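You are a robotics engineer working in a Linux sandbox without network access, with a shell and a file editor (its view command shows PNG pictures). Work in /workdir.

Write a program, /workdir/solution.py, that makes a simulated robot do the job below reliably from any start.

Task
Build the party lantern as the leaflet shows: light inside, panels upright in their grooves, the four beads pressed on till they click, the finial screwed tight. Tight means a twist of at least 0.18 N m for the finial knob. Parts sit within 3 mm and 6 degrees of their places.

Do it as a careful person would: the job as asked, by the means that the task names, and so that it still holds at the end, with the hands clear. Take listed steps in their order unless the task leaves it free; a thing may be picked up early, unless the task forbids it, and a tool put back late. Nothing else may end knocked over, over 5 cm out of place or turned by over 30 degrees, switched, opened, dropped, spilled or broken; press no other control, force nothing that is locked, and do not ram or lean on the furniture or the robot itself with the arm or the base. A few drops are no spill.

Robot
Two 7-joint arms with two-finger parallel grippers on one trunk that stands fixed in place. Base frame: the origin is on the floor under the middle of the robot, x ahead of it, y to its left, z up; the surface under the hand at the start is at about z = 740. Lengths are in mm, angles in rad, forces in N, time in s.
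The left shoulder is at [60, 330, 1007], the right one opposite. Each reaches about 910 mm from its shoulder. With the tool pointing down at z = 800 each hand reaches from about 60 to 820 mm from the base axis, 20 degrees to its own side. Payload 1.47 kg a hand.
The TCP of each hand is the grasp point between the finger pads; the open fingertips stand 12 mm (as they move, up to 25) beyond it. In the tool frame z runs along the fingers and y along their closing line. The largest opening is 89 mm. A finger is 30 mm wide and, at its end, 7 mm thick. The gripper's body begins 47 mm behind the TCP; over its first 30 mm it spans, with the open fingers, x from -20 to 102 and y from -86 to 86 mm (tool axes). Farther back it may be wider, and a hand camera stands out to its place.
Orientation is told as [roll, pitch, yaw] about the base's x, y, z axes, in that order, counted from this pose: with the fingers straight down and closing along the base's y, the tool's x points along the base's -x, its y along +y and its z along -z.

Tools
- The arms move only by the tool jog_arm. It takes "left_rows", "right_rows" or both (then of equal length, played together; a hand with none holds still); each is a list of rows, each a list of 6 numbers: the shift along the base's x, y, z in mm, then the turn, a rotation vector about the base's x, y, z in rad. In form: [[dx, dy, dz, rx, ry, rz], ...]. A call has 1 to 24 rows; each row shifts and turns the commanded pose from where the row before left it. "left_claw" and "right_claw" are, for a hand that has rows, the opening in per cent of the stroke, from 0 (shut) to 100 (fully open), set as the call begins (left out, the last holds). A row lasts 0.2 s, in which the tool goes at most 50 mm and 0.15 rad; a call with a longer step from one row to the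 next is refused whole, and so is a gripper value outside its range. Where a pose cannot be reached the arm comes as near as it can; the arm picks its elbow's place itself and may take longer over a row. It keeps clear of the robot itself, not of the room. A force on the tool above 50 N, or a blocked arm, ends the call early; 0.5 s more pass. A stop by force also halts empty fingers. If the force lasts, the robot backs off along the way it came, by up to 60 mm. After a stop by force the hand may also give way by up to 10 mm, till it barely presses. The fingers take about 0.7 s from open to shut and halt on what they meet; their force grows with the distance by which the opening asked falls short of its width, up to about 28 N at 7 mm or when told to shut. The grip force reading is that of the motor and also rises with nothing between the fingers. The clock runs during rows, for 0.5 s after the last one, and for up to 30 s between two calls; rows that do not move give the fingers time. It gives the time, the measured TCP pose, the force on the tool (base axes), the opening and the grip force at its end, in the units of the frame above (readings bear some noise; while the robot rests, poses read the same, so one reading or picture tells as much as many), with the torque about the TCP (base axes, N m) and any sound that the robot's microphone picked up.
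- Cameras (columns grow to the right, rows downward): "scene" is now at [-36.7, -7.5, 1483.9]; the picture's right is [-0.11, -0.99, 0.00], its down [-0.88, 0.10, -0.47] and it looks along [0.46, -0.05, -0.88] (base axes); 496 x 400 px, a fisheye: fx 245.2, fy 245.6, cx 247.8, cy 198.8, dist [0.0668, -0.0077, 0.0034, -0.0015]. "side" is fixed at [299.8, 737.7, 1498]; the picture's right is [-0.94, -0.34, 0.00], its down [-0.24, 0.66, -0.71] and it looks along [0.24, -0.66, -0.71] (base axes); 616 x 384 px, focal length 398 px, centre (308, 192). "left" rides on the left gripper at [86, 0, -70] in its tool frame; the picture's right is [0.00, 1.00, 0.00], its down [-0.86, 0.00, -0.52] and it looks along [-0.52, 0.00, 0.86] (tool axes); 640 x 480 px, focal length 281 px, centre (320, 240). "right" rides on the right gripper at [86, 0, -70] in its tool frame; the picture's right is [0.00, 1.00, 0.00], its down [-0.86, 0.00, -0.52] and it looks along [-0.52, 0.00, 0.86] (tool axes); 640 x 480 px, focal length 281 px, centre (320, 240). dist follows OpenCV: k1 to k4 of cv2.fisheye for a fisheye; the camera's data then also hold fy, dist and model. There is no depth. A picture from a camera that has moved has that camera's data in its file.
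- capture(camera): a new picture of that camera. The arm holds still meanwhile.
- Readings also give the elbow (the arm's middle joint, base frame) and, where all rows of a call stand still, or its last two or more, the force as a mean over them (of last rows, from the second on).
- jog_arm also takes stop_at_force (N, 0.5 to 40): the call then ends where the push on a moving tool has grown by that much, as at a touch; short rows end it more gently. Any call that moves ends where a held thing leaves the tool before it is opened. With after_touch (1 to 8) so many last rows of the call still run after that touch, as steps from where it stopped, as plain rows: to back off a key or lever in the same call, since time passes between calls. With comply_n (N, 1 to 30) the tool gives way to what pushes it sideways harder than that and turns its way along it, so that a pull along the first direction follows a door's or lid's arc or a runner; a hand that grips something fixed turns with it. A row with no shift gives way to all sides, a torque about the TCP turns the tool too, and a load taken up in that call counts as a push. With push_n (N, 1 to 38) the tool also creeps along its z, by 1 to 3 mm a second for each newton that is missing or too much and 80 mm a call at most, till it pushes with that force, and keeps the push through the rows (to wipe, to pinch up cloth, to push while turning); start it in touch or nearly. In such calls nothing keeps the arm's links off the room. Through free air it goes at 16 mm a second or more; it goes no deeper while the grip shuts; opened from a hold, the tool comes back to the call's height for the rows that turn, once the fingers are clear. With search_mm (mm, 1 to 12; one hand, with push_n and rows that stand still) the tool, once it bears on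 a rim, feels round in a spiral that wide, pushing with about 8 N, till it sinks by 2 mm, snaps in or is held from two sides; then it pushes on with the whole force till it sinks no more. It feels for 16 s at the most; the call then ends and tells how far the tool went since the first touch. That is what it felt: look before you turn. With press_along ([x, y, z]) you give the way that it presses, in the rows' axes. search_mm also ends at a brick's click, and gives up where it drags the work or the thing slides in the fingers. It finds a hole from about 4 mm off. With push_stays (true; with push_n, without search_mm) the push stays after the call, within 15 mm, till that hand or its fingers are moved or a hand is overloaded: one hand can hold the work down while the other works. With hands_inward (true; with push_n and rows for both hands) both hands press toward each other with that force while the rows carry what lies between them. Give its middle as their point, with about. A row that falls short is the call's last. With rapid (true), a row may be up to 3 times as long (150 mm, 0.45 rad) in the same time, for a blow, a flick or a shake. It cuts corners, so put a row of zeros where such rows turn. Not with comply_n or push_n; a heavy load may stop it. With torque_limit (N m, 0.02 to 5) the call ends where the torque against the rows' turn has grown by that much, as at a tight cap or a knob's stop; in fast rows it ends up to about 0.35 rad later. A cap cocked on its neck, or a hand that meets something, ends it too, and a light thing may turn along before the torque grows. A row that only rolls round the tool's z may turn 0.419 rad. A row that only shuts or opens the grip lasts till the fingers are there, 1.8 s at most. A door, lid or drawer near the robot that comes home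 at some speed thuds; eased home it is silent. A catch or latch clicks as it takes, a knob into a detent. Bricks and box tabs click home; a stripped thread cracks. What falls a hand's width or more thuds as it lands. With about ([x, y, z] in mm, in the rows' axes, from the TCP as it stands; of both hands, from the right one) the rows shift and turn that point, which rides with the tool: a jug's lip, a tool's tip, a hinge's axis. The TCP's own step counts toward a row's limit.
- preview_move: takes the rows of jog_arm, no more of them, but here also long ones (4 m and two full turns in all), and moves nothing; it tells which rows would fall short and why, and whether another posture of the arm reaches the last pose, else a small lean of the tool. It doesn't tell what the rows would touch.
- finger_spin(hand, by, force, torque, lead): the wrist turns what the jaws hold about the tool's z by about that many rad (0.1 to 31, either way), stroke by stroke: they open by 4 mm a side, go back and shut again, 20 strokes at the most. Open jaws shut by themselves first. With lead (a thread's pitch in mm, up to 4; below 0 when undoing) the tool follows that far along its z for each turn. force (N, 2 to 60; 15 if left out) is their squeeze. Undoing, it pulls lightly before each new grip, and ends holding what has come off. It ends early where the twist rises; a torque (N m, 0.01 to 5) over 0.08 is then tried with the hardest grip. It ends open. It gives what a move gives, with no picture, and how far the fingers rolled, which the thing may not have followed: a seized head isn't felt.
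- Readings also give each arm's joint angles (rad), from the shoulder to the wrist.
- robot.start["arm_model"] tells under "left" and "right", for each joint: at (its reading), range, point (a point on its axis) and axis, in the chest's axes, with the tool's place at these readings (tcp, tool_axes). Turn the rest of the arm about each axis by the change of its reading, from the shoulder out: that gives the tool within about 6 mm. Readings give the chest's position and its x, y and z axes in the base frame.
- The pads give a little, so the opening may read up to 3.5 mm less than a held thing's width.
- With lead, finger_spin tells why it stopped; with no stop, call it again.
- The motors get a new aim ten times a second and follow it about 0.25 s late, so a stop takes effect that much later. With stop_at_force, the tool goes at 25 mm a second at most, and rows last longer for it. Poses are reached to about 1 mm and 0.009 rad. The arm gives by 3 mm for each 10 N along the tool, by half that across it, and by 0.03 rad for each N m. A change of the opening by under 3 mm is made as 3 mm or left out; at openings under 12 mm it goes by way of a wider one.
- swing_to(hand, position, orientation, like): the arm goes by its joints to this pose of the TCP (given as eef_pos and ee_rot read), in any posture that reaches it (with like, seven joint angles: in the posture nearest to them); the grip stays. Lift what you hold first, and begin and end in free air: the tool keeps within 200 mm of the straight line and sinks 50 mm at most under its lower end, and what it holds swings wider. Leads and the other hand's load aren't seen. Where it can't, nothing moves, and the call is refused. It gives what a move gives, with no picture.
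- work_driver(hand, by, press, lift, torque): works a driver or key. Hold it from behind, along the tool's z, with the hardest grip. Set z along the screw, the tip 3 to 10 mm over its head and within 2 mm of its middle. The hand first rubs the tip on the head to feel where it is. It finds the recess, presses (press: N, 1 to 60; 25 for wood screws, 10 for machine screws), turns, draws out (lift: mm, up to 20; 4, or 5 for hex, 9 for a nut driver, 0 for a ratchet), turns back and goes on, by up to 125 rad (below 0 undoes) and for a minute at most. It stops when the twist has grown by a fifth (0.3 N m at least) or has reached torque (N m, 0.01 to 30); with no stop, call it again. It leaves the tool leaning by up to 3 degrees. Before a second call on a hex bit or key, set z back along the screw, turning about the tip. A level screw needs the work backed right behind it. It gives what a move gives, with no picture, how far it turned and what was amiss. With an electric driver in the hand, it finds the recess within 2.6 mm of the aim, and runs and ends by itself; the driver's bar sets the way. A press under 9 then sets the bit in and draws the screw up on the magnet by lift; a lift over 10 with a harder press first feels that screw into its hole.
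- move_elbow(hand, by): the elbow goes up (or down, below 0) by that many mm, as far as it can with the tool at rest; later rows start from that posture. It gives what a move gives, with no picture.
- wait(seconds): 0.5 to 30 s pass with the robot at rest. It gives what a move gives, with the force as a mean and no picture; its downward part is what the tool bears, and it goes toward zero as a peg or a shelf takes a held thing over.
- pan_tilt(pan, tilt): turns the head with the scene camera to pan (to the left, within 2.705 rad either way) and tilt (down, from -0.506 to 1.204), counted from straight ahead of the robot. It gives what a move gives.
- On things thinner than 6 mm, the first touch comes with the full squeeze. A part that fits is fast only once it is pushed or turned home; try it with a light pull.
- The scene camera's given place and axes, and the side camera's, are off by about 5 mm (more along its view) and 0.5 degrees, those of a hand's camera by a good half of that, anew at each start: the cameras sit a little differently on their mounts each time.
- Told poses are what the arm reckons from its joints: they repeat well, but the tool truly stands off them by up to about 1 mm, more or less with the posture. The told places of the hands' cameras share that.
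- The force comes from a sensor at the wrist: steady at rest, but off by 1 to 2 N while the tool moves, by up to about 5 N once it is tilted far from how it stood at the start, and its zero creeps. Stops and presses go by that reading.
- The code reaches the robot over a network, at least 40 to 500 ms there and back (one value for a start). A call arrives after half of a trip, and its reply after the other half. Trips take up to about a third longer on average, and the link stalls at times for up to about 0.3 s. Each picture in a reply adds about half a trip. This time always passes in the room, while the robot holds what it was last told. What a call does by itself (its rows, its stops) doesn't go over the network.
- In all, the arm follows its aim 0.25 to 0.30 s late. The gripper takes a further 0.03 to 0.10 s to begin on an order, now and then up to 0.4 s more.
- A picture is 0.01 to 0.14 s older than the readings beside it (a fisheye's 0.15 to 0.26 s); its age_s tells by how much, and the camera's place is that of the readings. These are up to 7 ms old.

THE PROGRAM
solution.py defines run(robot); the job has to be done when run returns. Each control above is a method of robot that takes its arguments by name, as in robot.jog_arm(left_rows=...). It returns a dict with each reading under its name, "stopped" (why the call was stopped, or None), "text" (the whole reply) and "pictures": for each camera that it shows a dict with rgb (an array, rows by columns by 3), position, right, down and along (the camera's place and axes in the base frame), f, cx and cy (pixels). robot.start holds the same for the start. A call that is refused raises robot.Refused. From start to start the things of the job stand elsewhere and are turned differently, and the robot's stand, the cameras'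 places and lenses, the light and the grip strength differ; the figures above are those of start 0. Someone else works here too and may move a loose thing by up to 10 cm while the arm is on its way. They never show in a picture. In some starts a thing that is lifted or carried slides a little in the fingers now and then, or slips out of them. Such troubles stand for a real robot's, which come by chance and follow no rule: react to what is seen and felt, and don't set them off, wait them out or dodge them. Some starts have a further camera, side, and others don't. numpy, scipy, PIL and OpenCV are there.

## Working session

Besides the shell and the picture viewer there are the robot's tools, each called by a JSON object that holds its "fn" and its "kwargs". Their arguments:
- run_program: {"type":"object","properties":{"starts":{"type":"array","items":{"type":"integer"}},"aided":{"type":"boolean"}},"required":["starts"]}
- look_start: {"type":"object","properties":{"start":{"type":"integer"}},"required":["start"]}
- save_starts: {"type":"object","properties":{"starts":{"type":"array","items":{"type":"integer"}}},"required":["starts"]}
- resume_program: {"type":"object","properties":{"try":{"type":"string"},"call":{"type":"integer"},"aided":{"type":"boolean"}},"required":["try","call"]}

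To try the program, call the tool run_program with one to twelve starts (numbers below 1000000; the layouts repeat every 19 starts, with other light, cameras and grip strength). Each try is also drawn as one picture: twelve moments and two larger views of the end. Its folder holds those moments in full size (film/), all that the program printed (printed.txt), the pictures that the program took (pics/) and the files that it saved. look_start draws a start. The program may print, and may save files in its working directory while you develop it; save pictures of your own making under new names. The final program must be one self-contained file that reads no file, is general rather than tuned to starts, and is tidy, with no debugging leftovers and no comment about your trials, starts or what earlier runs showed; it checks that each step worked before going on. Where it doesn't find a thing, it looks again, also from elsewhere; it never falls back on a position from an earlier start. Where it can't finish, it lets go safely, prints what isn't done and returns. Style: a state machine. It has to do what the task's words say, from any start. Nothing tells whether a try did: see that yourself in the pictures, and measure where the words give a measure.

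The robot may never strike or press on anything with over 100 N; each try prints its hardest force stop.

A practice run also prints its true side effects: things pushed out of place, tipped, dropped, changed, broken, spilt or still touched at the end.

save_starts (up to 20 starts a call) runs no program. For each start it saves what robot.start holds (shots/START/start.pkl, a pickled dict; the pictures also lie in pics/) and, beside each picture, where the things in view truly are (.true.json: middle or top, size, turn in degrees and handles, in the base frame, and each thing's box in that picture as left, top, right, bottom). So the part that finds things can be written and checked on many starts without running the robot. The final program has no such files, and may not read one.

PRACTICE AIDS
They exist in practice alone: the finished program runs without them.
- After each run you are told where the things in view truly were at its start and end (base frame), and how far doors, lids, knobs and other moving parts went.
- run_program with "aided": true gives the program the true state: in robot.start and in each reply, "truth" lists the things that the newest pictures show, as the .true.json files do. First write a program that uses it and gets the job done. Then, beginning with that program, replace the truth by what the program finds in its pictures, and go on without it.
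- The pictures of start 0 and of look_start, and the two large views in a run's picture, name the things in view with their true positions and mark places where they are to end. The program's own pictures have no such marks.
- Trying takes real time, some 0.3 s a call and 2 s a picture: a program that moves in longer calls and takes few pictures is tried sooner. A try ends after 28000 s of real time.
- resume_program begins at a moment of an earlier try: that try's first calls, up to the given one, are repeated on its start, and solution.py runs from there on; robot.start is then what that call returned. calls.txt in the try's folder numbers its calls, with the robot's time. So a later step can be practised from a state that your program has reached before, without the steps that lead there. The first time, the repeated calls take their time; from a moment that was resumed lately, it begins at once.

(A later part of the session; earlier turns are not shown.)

```bash
cd /workdir; cat src/c_parts.py; cat mkdrops.py; cat lib.py
```

```text
# ------------------------------------------------------------------ the hand

STROKE = 89.0
MOUNT = pose((86.3, 0, -70.2), turn(Y * -0.5438) @ turn(Z * QUARTER))       # the camera's told pose on the tool


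def tip_reach(opening):
    """How far the fingertips stand beyond the TCP."""
    return math.sqrt(55.0 ** 2 - (opening / 2 - 9.0) ** 2) - 30.04


def finger_shape():
    """The finger on the tool's +y side, with the middle of its pad's end at the origin."""
    def slab(half, faces, end, radius, back):
        arc = [(half - radius + radius * math.cos(a), end - radius + radius * math.sin(a))
               for a in np.linspace(0, QUARTER, 4)] + [(half, back)]
        return [(side * x, y, z) for x, z in arc for side in (-1, 1) for y in faces]

    shape = Shape(1.0)
    shape.solid(slab(14.8, (0, 3.7), -0.9, 3, -39), "dark", lambda p: p[2] > -35)
    shape.solid(slab(16, (3.7, 7), 0.4, 4, -40), "dark", lambda p: p[2] > -17)
    shape.solid(box((-8, 8), (7, 12.5), (-40, -9)), "dark", None)
    shape.solid(box((-17, 17), (2, 20), (-58, -41)), "dark", None)
    return shape.finish()


def palm_shape():
    """The gripper's body with its camera and the wrist."""
    shape = Shape(3.0)
    shape.solid(box((-22, 22), (-52, 52), (-47,)) + box((-37, 37), (-52, 52), (-150,)), "white", None)
    shape.solid(box((-57, -30), (-17, 17), (-125, -80)), "dark", None)
    shape.solid(box((72, 105), (-14, 14), (-100, -78)) + box((90, 96), (-14, 14), (-65,)), "dark", None)
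    shape.solid(box((72,), (-8, 8), (-100, -85)) + box((37,), (-8, 8), (-132, -115)), "dark", None)
    shape.solid(turned([(42, -150), (48, -290)], sides=8), "white", None)
    return shape.finish()


FINGER, PALM = finger_shape(), palm_shape()
LINK = Shape(3.0).solid(box((-16, 16), (2, 20), (-44,)) + box((-16, 16), (45,), (-60, -85))
                        + box((-16, 16), (8,), (-85,)), "dark", None).finish()
CUFF = Shape(20.0).solid(box((-29, 29), (-52, 52), (-60, -46.5)), "white", None).finish()     # the palm's edge, in view
FOREARM = Shape(8.0).solid(turned([(55, -45), (55, 350)], sides=8), "white", None).finish()


def finger_poses(tool, opening):
    return [tool @ upright((0, side * opening / 2, tip_reach(opening)), QUARTER * (1 - side))
            for side in (1, -1)]


def hand_bodies(tool, opening):
    """The two fingers, then the rest of the hand, as (shape, pose) pairs."""
    fingers = finger_poses(tool, opening)
    return [(shape, at) for shape in (FINGER, LINK) for at in fingers] + [(PALM, tool)]


@functools.lru_cache(maxsize=None)
def hand_shapes(opening):
    """The fingers as one shape and the rest of the hand as another, in the tool's frame."""
    bodies = hand_bodies(np.eye(4), opening)
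    return joined(bodies[:2]), joined(bodies[2:])


# ------------------------------------------------------------------ the kit

TABLE, MAT = 740.0, 749.0               # levels
PLATE, ROD_TOP = 20.0, 146.0            # heights in the lantern's base
RACK_TOP = 19.0
RODS = [(55.0 * i, 55.0 * j) for i, j in CORNERS]


def base_shape():
    shape = Shape(3.0).solid(square(75, 0) + square(75, PLATE), "brown", None)
    shape.rim(square(75, PLATE)[::-1], Z, "brown")
    for rod in RODS:
        shape.solid(turned([(2.5, PLATE), (2.5, ROD_TOP - 2), (1.2, ROD_TOP)], rod, 12), "gold",
                    lambda p: p[2] > PLATE + 5)
        shape.rim(square(10.3, PLATE, rod), Z, "brown")
    return shape.solid(turned([(23.9, PLATE), (23.9, PLATE + 5.6)]), "gold").finish()


def light_shape():
    shape = Shape(2.0).solid(turned([(19, 0), (19, 28), (18.3, 28.7), (16.5, 29)]), "white")
    shape.rim(circle(16.1, 29), Z, "white")
    flame = turned([(3.3, 32.3), (4.1, 34.8), (3.5, 39.3), (0.6, 46.3)], sides=12)
    return shape.solid(flame, "gold", lambda p: p[2] > 32.8).finish()


def post_shape():
    shape = Shape(2.0).solid(square(6, 0) + square(6, 110), "red", None)
    for i, j in CORNERS:
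        shape.solid(box((2.7 * i, 10 * i), (2.7 * j, 10 * j), (0, 110)), "red",
                    lambda p: abs(p[:2]).max() > 6.5 and 0 < p[2] < 110)
    quarter = np.array([(10, 10), (10, 2.7), (6, 2.7), (6, -2.7), (10, -2.7)], float)
    outline = np.vstack([quarter @ turn(Z * k * QUARTER)[:2, :2] for k in range(4)])
    shape.rim(np.c_[outline, np.full(20, 110)], Z, "gleam").rim(circle(3.05, 110, sides=12), Z, "gleam")
    for k in range(4):
        side = upright((0, 0, 0), k * QUARTER)
        for left in (-10, 2.7):
            face = apply(side, [(10, left, 0), (10, left, 110), (10, left + 7.3, 110), (10, left + 7.3, 0)])
            shape.rim(face, side[:3, 0], "red", lambda p: p[2] < 0.1)
    return shape.rim(np.c_[outline[::-1], np.zeros(20)], -Z, "gleam").finish()


def panel_shape():
    shape = Shape(1.0).solid(box((-48, 48), (-2, 2), (0, 101)), "gold", lambda p: p[2] < 101 or abs(p[0]) < 48)
    top = [(48 * i, 2 * j, 101) for i, j in CORNERS[::-1]]
    return shape.rim(top, Z, "gleam", lambda p: abs(p[0]) > 47.9).finish()


def rack_shape():
    shape = Shape(3.0).solid(box((-49, 49), (-10.5, 10.5), (0, RACK_TOP)), "dark", None)
    return shape.rim([(49 * i, 2.5 * j, RACK_TOP) for i, j in CORNERS], Z, "gleam").rim(
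        [(49 * i, 10 * j, RACK_TOP) for i, j in CORNERS[::-1]], Z, "gleam").finish()


def frame_shape():
    shape = Shape(3.0)
    for side in (1, -1):
        shape.solid(box((35.3 * side, 72 * side), (-72, 72), (0, 12)), "brown", None)
        shape.solid(box((-35.3, 35.3), (35.3 * side, 72 * side), (0, 12)), "brown", None)
    shape.rim(square(71.9, 12)[::-1], Z, "brown").rim(square(35.3, 12), Z, "brown")
    for rod in RODS:
        shape.rim(circle(3.5, 12, rod, 12), Z, "brown")
    return shape.finish()


def bead_shape():
    return Shape(1.5).solid(turned([(9, 0), (9, 15), (6.4, 18.6), (2.5, 20.8)]), "gold").finish()


def large_roof_shape():
    shape = Shape(2.5)
    shape.solid(square(66, 33) + square(66, 36.6) + square(38, 45), "green", None)
    shape.solid(square(38, 45) + square(18, 56), "green", None)
    shape.rim(square(66, 36.6)[::-1], Z, "green", lambda p: abs(p[:2]).min() < 62)
    shape.solid(square(18, 56) + square(18, 76), "red", lambda p: p[2] > 59)
    shape.solid(square(5, 76) + square(5, 90) + square(3, 96), "red", lambda p: 77 < p[2] < 95.9)
    shape.solid(turned([(2.5, 96), (2.5, 109), (1.8, 110)], sides=12), "gold", lambda p: p[2] > 97)
    shape.solid(square(32, 0) + square(39.5, 7.5) + square(39.5, 33), "red", None)
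    return shape.finish()


def small_roof_shape():
    shape = Shape(2.0).solid(square(40, 0) + square(40, 2.7) + square(11, 12), "green", None)
    shape.rim(square(40, 2.7)[::-1], Z, "green", lambda p: abs(p[:2]).min() < 36)
    shape.solid(square(11, 12) + square(11, 26), "red", lambda p: p[2] > 15)
    return shape.rim(square(5.5, 26), Z, "red").finish()


def finial_shape():
    shape = Shape(1.5)
    shape.solid(turned([(10.4, 0), (12.9, 3.2), (12.9, 13.4), (9.6, 16.7), (6.3, 19)]), "gold", lambda p: p[2] < 18.9)
    shape.solid(turned([(6.3, 19), (8.3, 23.9), (5.7, 30.1), (0.6, 35)]), "gold", lambda p: p[2] > 19.1)
    return shape.finish()


def marks(tone, points, weight=1.0):
    """Points at which a thing shows the tone or, with a weight below 0, doesn't."""
    return [(*point, TONES.index(tone), weight) for point in points]


def border(half, z, along):
    """Points on the sides of a square."""
    return [p for t in along for p in ((half, t, z), (-half, t, z), (t, half, z), (t, -half, z))]


def column(heights, x=0.0, y=0.0):
    return [(x, y, z) for z in heights]


def lying(radius, middle, axis=Y):
    """The pose of a part that lies on its side."""
    return pose(Z * radius, turn(axis * QUARTER)) @ pose(-Z * middle)


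class Kind:
    """A sort of thing.

    period is the turn about its axis after which it looks the same (0 if it is round).
    Its marks within core of the middle show however it is turned.  rests are the poses
    in which it can stand or lie, each with the headings that differ.
    """

    def __init__(self, name, shape, period, core, signs, count=1, side=None, headings=None):
        self.name, self.shape, self.period, self.core, self.count = name, shape, period, core, count
        self.marks = np.array(signs, float)
        if headings is None:
            headings = np.arange(0, period or 0.1, QUARTER / 12)
        self.rests = [(np.eye(4), headings)]
        self.flip = pose(Z * shape.hulls[0][:, 2].max(), turn(Y * HALF))     # turns its body end for end
        if side is not None:
            self.rests.append((side, np.arange(0, FULL, FULL / (48 if period else 12))))

    def ways_to_lie(self, middle):
        """Poses with its middle at this point: upright, and on its side, level or slanting."""
        turns = [turn(Z * yaw) @ turn(Y * tilt) for tilt in (1.15, QUARTER, 2.0) for yaw in np.arange(16) * FULL / 16]
        return [pose(middle, axes) @ pose(-self.shape.middle) for axes in [np.eye(3), *turns]]

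    def twins(self, at):
        """The poses that look the same as this one."""
        if not self.period and tilt_of(at) > 0.1:
            at = self.nearest(at, pose(axes=turn(rotation_onto(Z, at[:3, 2]))
                                       @ turn(Z * math.atan2(at[1, 2], at[0, 2]))))
        ends = [at, at @ self.flip] if self is POST and tilt_of(at) > 1 else [at]
        return [end @ upright((0, 0, 0), yaw) for end in ends
                for yaw in np.arange(0, FULL - 0.01, self.period or FULL / 24)]

    def nearest(self, at, like):
        """Of the poses that look the same as at, the one that is turned most like the other."""
        yaw = yaw_of(inverse(at) @ like)
        return at @ upright((0, 0, 0), yaw - wrap(yaw, self.period) if self.period else yaw)


BASE = Kind("base", base_shape(), QUARTER, 70,
            marks("brown", circle(66, PLATE, sides=8) + border(69, PLATE, (-68, -35, 35)))
            + marks("gold", circle(23, 25, sides=6) + [(*rod, z) for rod in RODS for z in (60, 100, 138)])
            + marks("brown", border(86, PLATE, (-60, 0, 60)), -0.4))
LIGHT = Kind("light", light_shape(), 0, 15,
             marks("white", circle(14, 21, sides=6) + circle(12, 10, sides=6)) + marks("gold", column((35, 38)), 3)
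             + marks("white", circle(32, 22, sides=8), -0.85), side=lying(19, 15))
POST = Kind("post", post_shape(), QUARTER, 10,
            marks("red", column((6, 25, 45, 55, 65, 85)) + square(7, 109) + square(7, 4))
            + marks("red", circle(20, 108, sides=8), -0.5), count=4, side=lying(10, 55))
PANEL = Kind("panel", panel_shape(), HALF, 5,
             marks("gold", [(x, 0, 99) for x in range(-44, 45, 11)] + column((40, 60, 80), 45)
                   + column((40, 60, 80), -45)) + marks("gold", [(-58, 0, 99), (58, 0, 99)], -1), count=4)
FRAME = Kind("top frame", frame_shape(), QUARTER, 62,
             marks("brown", circle(61, 12, sides=8) + border(67, 12, (-66, -35, 35)) + border(41, 12, (-40, 0)))
             + marks("brown", border(82, 12, (-60, 0, 60)) + square(20, 12), -0.7))
BEAD = Kind("bead", bead_shape(), 0, 12,
            marks("gold", circle(6, 11, sides=6) + column((4, 17))) + marks("gold", circle(19, 10, sides=10), -0.7),
            count=4, side=lying(9, 10))
LARGE_ROOF = Kind("large roof", large_roof_shape(), QUARTER, 60,
                  marks("green", border(59, 38, (-45, 0, 45)) + border(42, 44, (0,))) + marks("red", square(11, 75))
                  + marks("green", border(76, 36, (-55, 0, 55)), -0.7))
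SMALL_ROOF = Kind("small roof", small_roof_shape(), QUARTER, 36,
                  marks("green", border(33, 4, (-22, 0, 22))) + marks("red", square(7, 24))
                  + marks("green", border(50, 3, (-32, 0, 32)), -0.7))
FINIAL = Kind("finial", finial_shape(), 0, 12,
              marks("gold", circle(10, 8, sides=6) + column((3, 14, 22, 26, 29)))
              + marks("gold", circle(24, 8, sides=10), -0.5), side=lying(12.9, 8))
KNOBS = (BEAD, FINIAL)      # these two may be taken for each other
LONG = (POST, PANEL)        # these two may slide far in the fingers, or swing there

# The blossoms on either face of a panel, as x and z, and its poses on each of its four edges.
BLOSSOMS = np.array([(26, 81), (-24.3, 52.3), (27.7, 24.7), (-16.3, 74.3), (11.3, 66.7), (-6, 37.7), (17.3, 39.7)])
ON_EDGE = [pose(Z * (48 if k % 2 else 50.5), turn(Y * k * QUARTER)) @ pose(-PANEL.shape.middle) for k in range(4)]

# The posts stand on a row of pins on the mat and the panels in a row of racks beside them.
# The mat's frame has its origin under the first pin.
MAT_MIDDLE, MAT_HALF, MAT_CORNER = np.array([90.0, -155.0]), np.array([159.5, 379.0]), 18.0
STORED = ([(POST, upright((60.0 * k, 0, 0))) for k in range(4)]
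          + [(PANEL, upright((60.0 * k, 130, 0), QUARTER)) for k in range(4)])
HOLDERS = {POST: Shape().solid(square(2, 0) + square(2, 26), "dark", None).finish(), PANEL: rack_shape()}
STORE = Kind("rows of posts and panels", joined((kind.shape, at) for kind, at in STORED), FULL, 10,
             [(*apply(at, mark[:3]), *mark[3:]) for kind, at in STORED for mark in kind.marks],
             headings=np.arange(-0.6, 0.61, 0.025))
LEAFLET = Kind("leaflet", Shape(5.0).solid(box((-8, 180), (-220, 220), (0,)) + box((-8,), (-220, 220), (15,))
                                           + box((152, 180), (-220, 220), (272,)), "paper", None).finish(), FULL, 30,
               marks("paper", [(x, y, 10 + 1.56 * x) for x in (4, 20, 50) for y in np.linspace(-195, 195, 9)])
               + marks("paper", [(-16, y, 0) for y in np.linspace(-195, 195, 14)]
                       + [(x, y, 10 + 1.56 * x) for x in (4, 20) for y in (-235, 235)], -1),
               headings=np.arange(-0.6, 0.61, 0.04))


# The steps of the leaflet, each with the part's place in the base's frame, and for each
# kind the heights above its place at which it passes a rim; the first has to be met exactly.
Step = namedtuple("Step", "kind place")
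FRAME_FOOT, ROOF_FOOT = 122.0, 126.5
STEPS = ([Step(LIGHT, upright(Z * PLATE))]
         + [Step(POST, upright((*rod, FRAME_FOOT - 110))) for rod in RODS]
         + [Step(PANEL, upright(55 * heading(k * QUARTER) + Z * PLATE, (k + 1) * QUARTER)) for k in range(4)]
         + [Step(FRAME, upright(Z * FRAME_FOOT))]
         + [Step(BEAD, upright((*rod, FRAME_FOOT + 12.7))) for rod in RODS]
         + [Step(LARGE_ROOF, upright(Z * ROOF_FOOT)), Step(SMALL_ROOF, upright(Z * (ROOF_FOOT + 76))),
            Step(FINIAL, upright(Z * (ROOF_FOOT + 102)))])
RIMS = {LIGHT: (5.6,), POST: (134, 8), PANEL: (102, 126), FRAME: (24,), BEAD: (11, 6), LARGE_ROOF: (7.5,),
        SMALL_ROOF: (34, 20, 14), FINIAL: (8,)}

# How a part is taken: the fingers close along its y to this width, on one of the points
# touches (the best first), which lies bite behind their tips.
Grip = namedtuple("Grip", "width bite touches")
GRIPS = {LIGHT: Grip(38, 11, [(0, 0, 20)]),
         POST: Grip(20, 16, [(0, 0, z) for z in (91, 73, 55)]),
         PANEL: Grip(4, 18, [(x, 0, z) for z in (70, 86) for x in (0, -20, 20)]),
         FRAME: Grip(36.7, 6, [(0, -53.65, 7)]),
         BEAD: Grip(18, 7, [(0, 0, 9.5)]),
         LARGE_ROOF: Grip(36, 9, [(0, 0, 68)]),
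         SMALL_ROOF: Grip(22, 6.5, [(0, 0, 21)]),
         FINIAL: Grip(25.8, 7.5, [(0, 0, 10)])}
import pickle,numpy as np,sys
rng=np.random.default_rng(int(sys.argv[1])); D={}; npanel=int(sys.argv[2])
for i,s in enumerate(map(int,sys.argv[3:])):
    k=tuple(int(round(v)) for v in pickle.load(open(f'shots/{s}/start.pkl','rb'))['left_eef_pos'])
    if i<npanel: steps=[5,6,7,8]
    else: steps=[x for x,p in ((9,.8),(10,.7),(11,.7),(12,.7),(13,.7),(14,.6),(15,.8),(16,.7)) if rng.random()<p]
    D[k]={int(x):round(float(rng.uniform(.05,1)),2) for x in steps}; print(s,D[k])
open('x_drops.py','w').write('DROPS=%r\n'%D+'''
_carry,_search,_give_up=Builder.carry,Builder.search,Builder.give_up
def carry(self):
    if not hasattr(self,'drops'):
        p=np.array(self.robot.start['left_eef_pos']); self.drops=dict(DROPS[min(DROPS,key=lambda k:np.linalg.norm(p-k))])
    f=self.drops.pop(len(STEPS)-len(self.todo),None) if self.plan.seats else None
    if f is None: return _carry(self)
    arm=self.plan.arm; hover=raised(self.goal(),self.plan.put.lift)@inverse(self.held)
    way=self.planner.route(arm,arm.within_reach(raised(hover,16)),arm.opening); n=int(f*(len(way)-1))
    rows=[]
    for a,b in zip([arm.aim,*way],way):
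        st=step_between(a,b); c=math.ceil(max(np.linalg.norm(st[:3])/49,np.linalg.norm(st[3:])/0.148,0.9)); rows+=[st/c]*c
    n=min(int(f*len(rows)),len(rows)-1)
    for i in range(0,n,24): arm.jog(rows[i:min(n,i+24)])
    note('FORCED DROP',self.thing.kind.name,f,arm.tool@self.held)
    arm.jog(rows[n:n+3],self.width+10); arm.set_fingers(0)
    raise Trouble('forced drop')
def skip(self):
    note('LOST',self.step.kind.name); print('LOST',self.step.kind.name)
    if self.step.kind not in (LIGHT,BEAD,PANEL) or self.held is not None: raise SystemExit
    kind=self.todo.pop(0).kind; self.tries,self.thing,self.lost_at=0,None,None
    for t in [t for t in self.scene.loose if t.kind is kind and (tilt_of(t.pose)>.2 or t.pose[2,3]>MAT+5)][:1]:
        self.scene.loose.remove(t); self.scene.fixtures.append((kind.shape,t.pose))
    kind.count-=1
    return 'choose'
def search(self):
    try: return _search(self)
    except Trouble as t:
        note('TROUBLE',t); return skip(self)
def give_up(self): return skip(self) if self.todo else _give_up(self)
Builder.carry,Builder.search,Builder.give_up=carry,search,give_up
''')
"""development: loads the sources as one module"""
import glob as _g, pickle, json, time, sys
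for _f in sorted(_g.glob('/workdir/src/[a-y]_*.py')): exec(compile(open(_f).read(),_f,'exec'))
note=lambda *a:None
np.set_printoptions(suppress=True,linewidth=200,precision=2)
from mont import mont
def told_camera(p): 
    u,_,v=np.linalg.svd(np.c_[p['right'],p['down'],p['along']]); return pose(p['position'],u@v)
def told_tool(d,h): return pose(d[h+'_eef_pos'],Rotation.from_euler('xyz',d[h+'_ee_rot']).as_matrix()@DOWN)
def load_log(path):
    L=pickle.load(open(path,'rb')); out=[]; M={}
    for n,h,p,d in L: M.setdefault(h,[]).append(inverse(told_tool(d,h))@told_camera(p))
    M={h:pose(np.mean([m[:3,3] for m in ms],0),Rotation.from_matrix([m[:3,:3] for m in ms]).mean().as_matrix()) for h,ms in M.items()}
    for n,h,p,d in L:
        q=Picture(p,told_camera(p)@inverse(M[h]),M[h],d[h+'_opening']); q.name=n; q.side=h; q.d=d; out.append(q)
    return out
def truth(s):
    T={}
    for t in json.load(open(f'/workdir/shots/{s%19}/pics/000_scene.true.json'))['things']: T.setdefault(t['name'],[]).append(t)
    return T
def project(pic,pts): return pic.pixels(apply(inverse(pic.camera),np.atleast_2d(pts)))
def brief(p): return '(%.1f,%.1f,%.1f y%.1f t%.1f)'%(*p[:3,3],math.degrees(yaw_of(p)),math.degrees(tilt_of(p)))
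def draw(pic,items,scale=3,crop=None,gamma=0.7,size=None,text=None):
    """items: (shape,pose[,others])"""
    ms=[Match(pic,it[0],it[1],(list(it[2]) if len(it)>2 else [])+([] if it[0] is FINGER else pic.hand()),2) for it in items]
    if crop is None:
        u=np.vstack([project(pic,apply(it[1],it[0].corners)) for it in items]); lo=np.maximum(u.min(0)-15,0); hi=np.minimum(u.max(0)+15,pic.size)
        if (hi-lo).min()<5: lo,hi=np.zeros(2),pic.size
        crop=[int(lo[0]),int(lo[1]),int(hi[0]),int(hi[1])]
    im=pic.rgb[crop[1]:crop[3],crop[0]:crop[2]]
    if size: scale=size/max(im.shape[:2])
    im=cv2.resize((255*(im/255)**gamma).astype('u1'),None,fx=scale,fy=scale,interpolation=cv2.INTER_CUBIC)
    for m in ms:
        for f,n,o,w in zip(m.found,m.normals,m.off,m.weights):
            q=((f-o*n-crop[:2]+.5)*scale-.5)*8
            cv2.circle(im,(int(q[0]),int(q[1])),9 if scale>1.5 else 5,(0,255,255) if abs(o)<1 and w>.15 else (255,0,255),-1,cv2.LINE_AA,3)
    im=np.ascontiguousarray(im[::-1,::-1])
    if text: cv2.putText(im,text,(2,12),0,.45,(255,255,0),1)
    return im
import re as _re, io as _io
from PIL import Image as _Im
class Run:
    """a try's saved states and pictures"""
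    def __init__(s,name):
        s.dir=_g.glob(f'/workdir/runs/*{name}')[0]; s.S=pickle.load(open(s.dir+'/states.pkl','rb')); s.open={}; o={'left':88.7,'right':88.7}
        for l in open(s.dir+'/log.txt'):
            m=_re.match(r'(\d+) (?:jog_arm |finger_spin hand=)(left|right).* o([\d.]+) j7',l)
            if m: o[m[2]]=float(m[3])
            m=_re.match(r'(\d+) capture camera=(left|right)',l)
            if m: s.open[int(m[1])]=(m[2],o[m[2]])
    def state(s,n,name=None):
        k=[k for k in s.S if k[0]<=n and (name is None or k[1]==name)][-1]
        K={k.name:k for k in (BASE,LIGHT,POST,PANEL,FRAME,BEAD,LARGE_ROOF,SMALL_ROOF,FINIAL,STORE,LEAFLET)}
        SH={'s:'+n:k.shape for n,k in K.items()}; SH.update({'h:'+k.name:v for k,v in HOLDERS.items()})
        class U(pickle.Unpickler):
            def persistent_load(u,i): return globals()[i[2:]] if i[:2]=='c:' else K[i[2:]] if i[:2]=='k:' else SH.get(i)
        b=U(_io.BytesIO(s.S[k])).load(); built,b.scene.built,b.scene.lantern=b.scene.built,[],BASE.shape
        b.scene.built=built[:-1]
        for a in b.arms: a.__dict__.setdefault('wound',False); a.__dict__.setdefault('offset',np.zeros(3))
        if built: b.scene.add_to_lantern(built[-1])
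        return b
    def pic(s,n,b=None,raw=False):
        side,op=s.open[n]; b=b or s.state(10**6); arm=[a for a in b.arms if a.side==side][0]
        f=sorted((f for f in _g.glob(f'{s.dir}/pics/*.png') if '/000_' not in f),key=lambda f:int(f.split('/')[-1].split('_')[0]))[list(s.open).index(n)-len(s.open)]; assert side in f; shot=json.load(open(f[:-3]+'json')); shot['rgb']=np.array(_Im.open(f).convert('RGB'))
        arm.opening=op; p=arm.picture(shot); p.side=side; p.n=n
        if s.dir.split('/')[-1]<'012' and not raw: p.mount=s.mount(side)
        return p
    def mount(s,side):
        """old runs: measured anew"""
        import os
        f=f'{s.dir}/mount_{side}.npy'
        if not os.path.exists(f):
            ns=[n for n in s.open if s.open[n][0]==side][:3]; ps=[s.pic(n,raw=True) for n in ns]
            for p in ps: p.mount=MOUNT
            calibrate(ps,s.state(30).scene.base); np.save(f,ps[0].mount)
        return np.load(f)
    def pics(s,a,b):
        st=s.state(10**6); return [s.pic(n,st) for n in s.open if a<=n<=b]
```

```bash
cd /workdir; cat t20.py | head -30; python3 t20.py 2>&1 | tail -30 | cut -c1-200
```

```text
import glob,re
for f in sorted(glob.glob('runs/0*/log.txt')):
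    L=open(f).read().split('\n'); st=None; t0=None
    for i,l in enumerate(L):
        if l.startswith('=='): st=l.split(); 
        if 'left_claw=0.00' in l or 'right_claw=0.00' in l:
            m=re.search(r'-> t([\d.]+)',l)
            if m: t0=float(m[1])
        if 'left the tool' in l and 'jog_arm' in l:
            m=re.search(r'-> t([\d.]+) (\[.*?\])',l)
            print(f.split('/')[1],st[1],' '.join(st[10:-3]),'after %.1f s'%(float(m[1])-t0),m[2],re.search(r'row \d+',l)[0],re.search(r'x\d+',l)[0])
011_start10 carry panel after 7.3 s [572.4 205.3 1014.9] row 13 x24
011_start11 grasp post after 3.0 s [539.2 152.7 903.1] row 1 x1
011_start13 carry top frame after 4.6 s [640.5 -169.8 949.1] row 4 x16
011_start13 grasp top frame after 2.1 s [640.6 -172.7 802.5] row 2 x2
011_start16 grasp top frame after 2.9 s [676.1 -75.6 820.5] row 1 x1
011_start8 grasp small roof after 2.3 s [622.8 -334.6 807.5] row 2 x2
014_start28 grasp small roof after 1.6 s [597.2 -337.5 815.7] row 2 x2
014_start30 carry bead after 9.8 s [318.7 28.1 834.0] row 5 x5
014_start31 carry large roof after 5.9 s [448.2 -83.0 1012.6] row 7 x13
014_start32 carry bead after 5.8 s [466.5 83.4 955.8] row 10 x10
017_start26 relocate top frame after 11.8 s [402.5 149.1 1089.0] row 9 x19
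017_start35 carry top frame after 4.6 s [656.3 -93.5 945.5] row 6 x24
017_start48 carry bead after 9.1 s [682.8 -150.7 972.7] row 24 x24
018_start14 carry panel after 3.4 s [350.3 311.6 925.8] row 1 x24
018_start9 seat panel after 36.0 s [438.4 -0.7 933.6] row 1 x5
019_start57 carry bead after 5.9 s [585.7 218.9 945.3] row 10 x11
019_start61 carry finial after 7.7 s [527.6 -284.0 1052.6] row 18 x24
019_start73 carry panel after 6.9 s [580.5 163.8 1012.5] row 16 x18
022_start1 carry panel after 85.2 s [274.5 303.4 1119.5] row 8 x24
022_start13 carry bead after 6.4 s [416.7 44.9 956.8] row 11 x15
022_start6 carry post after 6.4 s [512.2 94.0 1037.1] row 8 x11
```

```bash
cd /workdir; cat t33.py; python3 t33.py 2>&1 | tail -16 | cut -c1-200; ls runs/022_start12 runs/022_start12/pics 2>&1 | head -20
```

```text
import glob,re,numpy as np,collections
R=collections.defaultdict(list)
for f in sorted(glob.glob('runs/0[12][0-9]*/log.txt')):
    if f<'runs/017': continue
    L=open(f).read().split('\n'); prev=None; hist=[]
    for i,l in enumerate(L):
        if l.startswith('=='): kind=' '.join(l.split()[10:-3])
        m=re.search(r' F\[(.*?)\] T\[(.*?)\]',l)
        if m:
            F=np.array(m[1].split(),float); hist.append(F)
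            if 'stop_at_force=20' in l and 'x2' in l: R[kind].append((round(float(np.linalg.norm(F-hist[-3])),1),round(float(np.linalg.norm(hist[-2]-hist[-3])),1),f.split('/')[1],l.split()[0],'STOP' in l))
for k,v in R.items():
    v.sort(reverse=True); print(k,len(v),'median',v[len(v)//2][:2],v[:4],'max at closing',max(x[1] for x in v))
light 53 median (0.5, 0.1) [(0.8, 0.5, '018_start14', '33', False), (0.7, 0.4, '017_start37', '33', False), (0.7, 0.3, '019_start61', '37', False), (0.7, 0.3, '018_start9', '35', False)] max at closin
post 183 median (0.5, 0.3) [(1.0, 0.3, '018_start0', '185', False), (1.0, 0.2, '022_start4', '57', False), (1.0, 0.1, '019_start67', '73', False), (1.0, 0.1, '019_start66', '55', False)] max at closin
panel 205 median (0.5, 2.5) [(12.9, 2.3, '022_start1', '241', False), (3.3, 4.8, '022_start6', '482', False), (3.0, 3.8, '022_start5', '426', False), (2.9, 4.0, '022_start6', '376', False)] max at clo
top frame 41 median (1.4, 0.6) [(2.6, 0.5, '017_start39', '241', False), (2.1, 0.2, '022_start1', '450', False), (2.0, 0.3, '022_start7', '243', False), (2.0, 0.1, '017_start26', '304', False)] max at
bead 149 median (0.4, 0.1) [(1.0, 0.8, '017_start39', '379', False), (1.0, 0.1, '017_start36', '334', False), (0.9, 0.7, '017_start33', '333', False), (0.9, 0.1, '018_start11', '264', False)] max at c
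large roof 36 median (1.8, 0.5) [(2.2, 0.3, '019_start69', '360', False), (2.1, 0.6, '017_start35', '377', False), (2.1, 0.5, '022_start3', '408', False), (2.1, 0.5, '022_start13', '510', False)] max 
small roof 33 median (0.5, 1.2) [(0.8, 0.2, '019_start63', '441', False), (0.7, 0.3, '022_start11', '590', False), (0.7, 0.3, '018_start4', '437', False), (0.7, 0.3, '017_start37', '404', False)] max 
finial 55 median (0.4, 0.7) [(2.4, 0.3, '017_start24', '697', False), (0.7, 2.8, '017_start39', '450', False), (0.7, 0.3, '019_start66', '434', False), (0.6, 0.4, '017_start36', '417', False)] max at 
ls: cannot access 'runs/022_start12/pics': No such file or directory
runs/022_start12:
calls.txt
film.png
log.txt
printed.txt
solution.py
states.pkl
```

```bash
cd /workdir; grep -n "fell short" runs/0[12]*/log.txt | cut -c1-150; grep -n -B7 "fell short" runs/022_start15/log.txt | cut -c1-330
```

```text
runs/011_start15/log.txt:1055:     TROUBLE the right arm fell short of its pose
runs/011_start15/log.txt:1063:     TROUBLE the right arm fell short of its pose
runs/011_start15/log.txt:1071:     TROUBLE the right arm fell short of its pose
runs/011_start15/log.txt:1079:     TROUBLE the right arm fell short of its pose
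runs/011_start15/log.txt:1087:     TROUBLE the right arm fell short of its pose
runs/011_start15/log.txt:1095:     TROUBLE the right arm fell short of its pose
runs/011_start15/log.txt:1102:     TROUBLE the right arm fell short of its pose
runs/011_start15/log.txt:1110:     TROUBLE the right arm fell short of its pose
runs/011_start17/log.txt:1168:     TROUBLE the right arm fell short of its pose
runs/011_start17/log.txt:1175:     TROUBLE the right arm fell short of its pose
runs/011_start17/log.txt:1183:     TROUBLE the right arm fell short of its pose
runs/011_start17/log.txt:1191:     TROUBLE the right arm fell short of its pose
runs/011_start17/log.txt:1198:     TROUBLE the right arm fell short of its pose
runs/011_start17/log.txt:1205:     TROUBLE the right arm fell short of its pose
runs/011_start17/log.txt:1212:     TROUBLE the right arm fell short of its pose
runs/011_start17/log.txt:1219:     TROUBLE the right arm fell short of its pose
runs/011_start7/log.txt:832:     TROUBLE the left arm fell short of its pose
runs/011_start7/log.txt:838:     TROUBLE the left arm fell short of its pose
runs/011_start7/log.txt:844:     TROUBLE the left arm fell short of its pose
runs/011_start7/log.txt:850:     TROUBLE the left arm fell short of its pose
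runs/011_start7/log.txt:856:     TROUBLE the left arm fell short of its pose
runs/011_start7/log.txt:862:     TROUBLE the left arm fell short of its pose
runs/011_start7/log.txt:868:     TROUBLE the left arm fell short of its pose
runs/011_start7/log.txt:874:     TROUBLE the left arm fell short of its pose
runs/018_start1/log.txt:199:     TROUBLE the right arm fell short of its pose
runs/018_start1/log.txt:207:     TROUBLE the right arm fell short of its pose
runs/018_start1/log.txt:215:     TROUBLE the right arm fell short of its pose
runs/018_start1/log.txt:223:     TROUBLE the right arm fell short of its pose
runs/018_start1/log.txt:231:     TROUBLE the right arm fell short of its pose
runs/018_start1/log.txt:239:     TROUBLE the right arm fell short of its pose
runs/018_start1/log.txt:247:     TROUBLE the right arm fell short of its pose
runs/018_start1/log.txt:255:     TROUBLE the right arm fell short of its pose
runs/018_start1/log.txt:263:     TROUBLE the right arm fell short of its pose
runs/018_start1/log.txt:271:     TROUBLE the right arm fell short of its pose
runs/018_start3/log.txt:276:     TROUBLE the right arm fell short of its pose
runs/018_start3/log.txt:284:     TROUBLE the right arm fell short of its pose
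runs/018_start3/log.txt:292:     TROUBLE the right arm fell short of its pose
runs/018_start3/log.txt:300:     TROUBLE the right arm fell short of its pose
runs/018_start3/log.txt:308:     TROUBLE the right arm fell short of its pose
runs/018_start3/log.txt:316:     TROUBLE the right arm fell short of its pose
runs/018_start3/log.txt:324:     TROUBLE the right arm fell short of its pose
runs/018_start3/log.txt:332:     TROUBLE the right arm fell short of its pose
runs/018_start3/log.txt:340:     TROUBLE the right arm fell short of its pose
runs/018_start3/log.txt:348:     TROUBLE the right arm fell short of its pose
runs/019_start62/log.txt:708:     TROUBLE the right arm fell short of its pose
runs/022_start1/log.txt:596:     TROUBLE the right arm fell short of its pose
runs/022_start15/log.txt:919:     TROUBLE the right arm fell short of its pose
runs/022_start3/log.txt:508:     TROUBLE the left arm fell short of its pose
912-439 jog_arm right_rows=[57.3 -79.7 0 -0 0 -1.7]x15 right_claw=100.00 -> t768.8 [638.4 -1.2 1018.1] [0.012 -0.009 3.0] F[1.3 0.1 -0.1] T[0.01 0.19 -0.01] o88.4 j7 0.60,0.91,-0.26,0.55,0.20,1.71,0.60 TEXT right joints allow a turn about the tool's z of: [2.443, -3.665] KEYS {"right joints allow a turn about the tool's z of": [
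913-440 capture camera=right
914-     candidate large roof (577.8,10.7,927.3 y176.2 t1.0) (580.2,12.7,769.0 y176.0 t0.0) 0.12 222 0.20
915-== choose call 440 clock 769 real 3636 cpu 105 large roof 3 tries 4
916-== search call 440 clock 769 real 3636 cpu 105 large roof 3 tries 4
917-441 jog_arm right_rows=[-26.2 10.8 -75.0 0 0 0.065]x4 right_claw=100.00 -> t770.9 [614.1 7.8 950.8] [0.021 -0.005 3.1] F[0.4 -3.1 10.7] T[-0.5 0.36 -0.01] o89.2 j7 0.75,0.71,-0.33,1.11,0.20,1.37,0.52 TEXT right joints allow a turn about the tool's z of: [2.793, -3.84] KEYS {"right joints allow a turn about the tool's z of": 
918-442 jog_arm right_rows=[-2.2 0 -7.0 0.021 -0 0]x1 right_claw=100.00 -> t771.8 [613.8 3.7 949.5] [0.009 0 3.1] F[2.2 -7.5 18.3] T[-0.81 0.51 0.13] o90.0 j7 0.75,0.68,-0.33,1.16,0.21,1.34,0.52 TEXT right joints allow a turn about the tool's z of: [2.793, -3.84] KEYS {"right joints allow a turn about the tool's z of": [2.793, -
919:     TROUBLE the right arm fell short of its pose
```

```bash
cd /workdir; python3 lg.py 022_start1 228 246 -w 210 | cut -c1-210; cat src/b_shape.py | sed -n 1,140p | grep -n "def \|class " 
```

```text
# 022_start1
228 L[0 0 55.0 0 0 0]x2 -> t446.2 [476.9 264.1 918.6] [-0.002 0.265 -1.5] F[-0.5 0.8 0.1] T[-0.11 -0.08 -0.02] o17.9
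== choose call 228 clock 446 real 2350 cpu 89 panel 11 tries 4
== inspect call 228 clock 446 real 2350 cpu 89 panel 11 tries 4
229 L[1.7 29.3 -79.0 -0.265 -0.044 0.244]x6 c100.00 -> t448.3 [479.2 293.9 839.6] [0 0.005 -1.3] F[-0.5 0 -0.1] T[0.01 -0.08 -0.01] o88.8
231 L[8.0 17.4 60.0 -0 -0 -1.6]x17 c100.00 -> t453.0 [486.9 310.7 899.1] [0.004 0.002 -2.9] F[-0.5 0.2 -0.1] T[-0.02 -0.08 0] o88.8
 inspected panel (480.0,302.4,749.3 y92.0 t6.4) 0.80 0.89 headroom -0.18
== choose call 232 clock 453 real 2370 cpu 90 panel 11 tries 4
 plan panel left 0.83 lean 0.00 0.00 (471.4,302.5,825.3 y-88.0 t6.4) (432.8,71.6,844.7 y-178.7 t0.1) ok
== approach call 234 clock 453 real 2375 cpu 90 panel 11 tries 4
235 L[-15.2 -8.9 -1.9 -0.074 -0.111 1.3]x12 c20.22 -> t458.3 [472.0 301.6 897.4] [0.112 -0.003 -1.5] F[-0.6 0.4 -0.1] T[-0.05 -0.09 0] o17.7
 track panel (480.2,303.4,749.3 y91.6 t6.4) 0.70 133 moved 1.03
== reach call 236 clock 458 real 2385 cpu 90 panel 11 tries 5
237 L[0.27 1.1 0.001 -0 0 -0.007]x1 -> t459.9 [472.0 303.0 897.3] [0.112 -0.004 -1.5] F[-0.5 0.2 -0.2] T[-0.03 -0.08 0] o17.7
238 L[0 0 -71.8 0 0 0]x5 saf=6 -> t463.9 [472.1 303.0 825.1] [0.112 -0.004 -1.5] F[-0.8 0.2 -0.1] T[-0.03 -0.12 0] o17.7
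 track panel (479.9,304.9,748.7 y91.8 t6.4) 0.60 261 moved 1.58
== grasp call 239 clock 464 real 2400 cpu 90 panel 11 tries 5
240 L[0 0 0 0 0 0]x1 c0.00 -> t465.7 [471.1 303.2 825.0] [0.089 -0.004 -1.5] F[-3.0 0.4 0.7] T[-0.05 0.62 0.08] o3.9
241 L[0 0 28.0 0 0 0]x2 saf=20 -> t468.4 [471.7 303.4 852.8] [0.099 -0.009 -1.5] F[0 1.9 -12.9] T[-0.51 0.72 -0.04] o3.9
242 L[-0.3 1.5 43.8 -0 -0.022 0.003]x1 -> t469.5 [470.7 303.9 895.5] [0.115 -0.009 -1.5] F[-1.1 -1.7 -13.5] T[-0.52 0.85 0] o4.8
 held (0.2,-1.2,78.0 y-0.5 t1.5) 0.70 0.06 277
== carry call 243 clock 470 real 2460 cpu 90 panel 11 tries 5
244 L[-40.2 -232.7 118.0 0.065 0.09 -1.6]x18 -> t474.9 [449.9 92.2 1053.0] [0.26 0.187 -2.8] F[1.9 -9.6 -13.3] T[-2.1 -0.81 2.2] o44.4 STOP stopped in row 18 (left hand): the arm was blocked; the commanded pose
 TROUBLE the left arm was stopped: stopped in row 18 (left hand): the arm was blocked; the commanded pose is now the measured one
== recover call 244 clock 475 real 2559 cpu 90 panel 11 tries 6
245 L[0 0 0 0 0 0]x1 c20.22 -> t476.0 [450.1 95.1 1054.1] [0.267 0.185 -2.8] F[1.1 -5.8 -11.5] T[-2.0 -0.88 1.9] o44.9 TEXT heard: thud / stops so far: 1
246 L[0 0 55.0 0 0 0]x2 -> t477.2 [449.5 94.3 1108.1] [0.248 0.183 -2.8] F[1.3 -5.0 -12.1] T[-1.5 -0.76 1.6] o44.4 TEXT heard: thud / stops so far: 1
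== choose call 246 clock 477 real 2614 cpu 90 panel 11 tries 6
== search call 246 clock 477 real 2614 cpu 90 panel 11 tries 6
9:def box(x, y, z):
13:def square(half, z, centre=(0, 0)):
17:def circle(radius, z, centre=(0, 0), sides=24):
22:def turned(profile, centre=(0, 0), sides=24):
26:def spaced(a, b, spacing):
31:class Shape:
34:    def __init__(self, spacing=2.0):
40:    def edge(self, a, b, first, second, tone, rim, keep):
45:    def solid(self, points, tone, keep=lambda point: True):
63:    def rim(self, loop, face, tone, keep=lambda point: True):
70:    def add(self, other, at):
82:    def finish(self):
91:    def bottom(self, at):
95:    def hides(self, eye, points):
113:    def distance(self, points, limit):
121:def joined(bodies):
129:def clearance(shape, at, other, there, limit):
```

```bash
cd /workdir; grep -n "TROUBLE" runs/019_start6[0-9]/log.txt | cut -c1-160; sed -n 700,709p runs/019_start62/log.txt | sed 's/TEXT.*//' | cut -c1-250; echo; sed -n 500,509p runs/022_start3/log.txt | sed 's/TEXT.*//' | cut -c1-250
```

```text
runs/019_start60/log.txt:18:     TROUBLE the views of the base don't agree
runs/019_start60/log.txt:435:     TROUBLE the panel does not find its grooves
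runs/019_start61/log.txt:868:     TROUBLE the right arm was stopped: stopped in row 18 (right hand): the held thing left the tool; the commanded pose is now the
runs/019_start62/log.txt:708:     TROUBLE the right arm fell short of its pose
runs/019_start63/log.txt:713:     TROUBLE the fingers met something beside the bead
345 swing_to hand=left position=[300.0, 500.0, 1090.0] orientation=[0.0, 0.0, 2.836239149548268] like=[0.05, -0.72, -0.44, 2.23, -0.28, 1.58, -0.5916504414375963] -> t678.5 [300.6 499.7 1090.4] [0.002 -0.002 2.8] F[0.1 0 -0.2] T[0 0.01 0] o88.3 j7 0.
346 preview_move right_rows=[-80.9 733.1 -277.6 0.001 0.004 2.9]x9 -> every row is in reach
347 preview_move right_rows=[197.2 402.8 -151.2 -0 0.003 1.1]x18 -> every row is in reach
     plan bead right 5.73 lean 0.00 0.90 (219.6,232.8,767.5 y2.5 t0.0) (497.7,-97.5,910.0 y-104.7 t0.1) ok
== approach call 347 clock 678 real 3494 cpu 100 bead 4 tries 0
348 jog_arm right_rows=[-54.0 488.7 0 0.001 0.003 2.3]x24 right_claw=35.96 -> t685.1 [245.2 -10.7 1089.3] [0 0 -0.55] F[-0.1 -0.1 1.2] T[0.01 0 0.02] o32.5 j7 0.94,-0.37,0.09,2.06,0.03,1.45,-1.58 
349 jog_arm right_rows=[-27.0 244.4 -277.6 0.001 0 0.596]x15 right_claw=35.96 -> t688.6 [218.6 233.2 924.1] [-0.005 -0.002 0.047] F[-0.2 0 0.5] T[-0.02 -0.01 0.03] o32.5 j7 1.11,0.43,0.23,1.60,-0.11,1.12,-1.82 
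350 jog_arm right_rows=[-0 -0 -111.7 0 -0 -0]x3 right_claw=35.96 -> t689.7 [218.7 233.0 923.8] [-0.005 -0.002 0.047] F[0 -0.1 1.0] T[0.01 0.01 0.03] o32.5 j7 1.11,0.43,0.23,1.60,-0.11,1.12,-1.82 
     TROUBLE the right arm fell short of its pose
== recover call 350 clock 690 real 3523 cpu 100 bead 4 tries 1

224 jog_arm left_rows=[0 0 0 0 0 0]x1 left_claw=99.78 -> t417.6 [541.5 286.5 838.9] [0.002 -0.002 -1.6] F[-0.1 0.9 -0.2] T[-0.14 -0.01 0] o88.8 j7 0.10,0.22,-0.01,2.16,0.01,0.75,1.61 
225 jog_arm left_rows=[0 0 70.0 0 0 0]x2 -> t418.7 [541.4 286.3 909.1] [0.003 -0.001 -1.6] F[-0.1 0.9 -0.8] T[-0.13 -0.03 0] o88.8 j7 0.10,0.11,-0.01,2.09,0.00,0.94,1.61 
== choose call 225 clock 419 real 2130 cpu 103 panel 10 tries 11
== inspect call 225 clock 419 real 2130 cpu 103 panel 10 tries 11
226 jog_arm left_rows=[-304.3 -2.3 -70.0 -0 -0 -0.092]x13 left_claw=100.00 -> t421.9 [237.3 284.3 838.6] [-0.002 -0.004 -1.7] F[0 1.1 -0.3] T[-0.17 -0.01 0] o88.8 j7 0.14,-1.03,0.16,3.16,0.16,1.01,1.57 
227 capture camera=left
228 jog_arm left_rows=[-12.5 15.8 0 -0 0 -1.5]x14 left_claw=100.00 -> t423.8 [234.2 288.2 838.9] [0.004 0 -2.1] F[0.3 0.8 -0.4] T[-0.12 0.04 0] o88.8 j7 -0.05,-1.11,0.42,3.16,0.43,1.09,0.94 
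229 jog_arm left_rows=[-9.7 11.6 0 -0 -0 -1.1]x8 left_claw=100.00 -> t424.6 [234.1 288.2 838.7] [0.002 0 -2.1] F[0.4 0.8 -0.5] T[-0.13 0.04 0] o88.8 j7 -0.05,-1.11,0.42,3.16,0.43,1.09,0.94 
     TROUBLE the left arm fell short of its pose
== recover call 229 clock 425 real 2147 cpu 103 panel 10 tries 12
```

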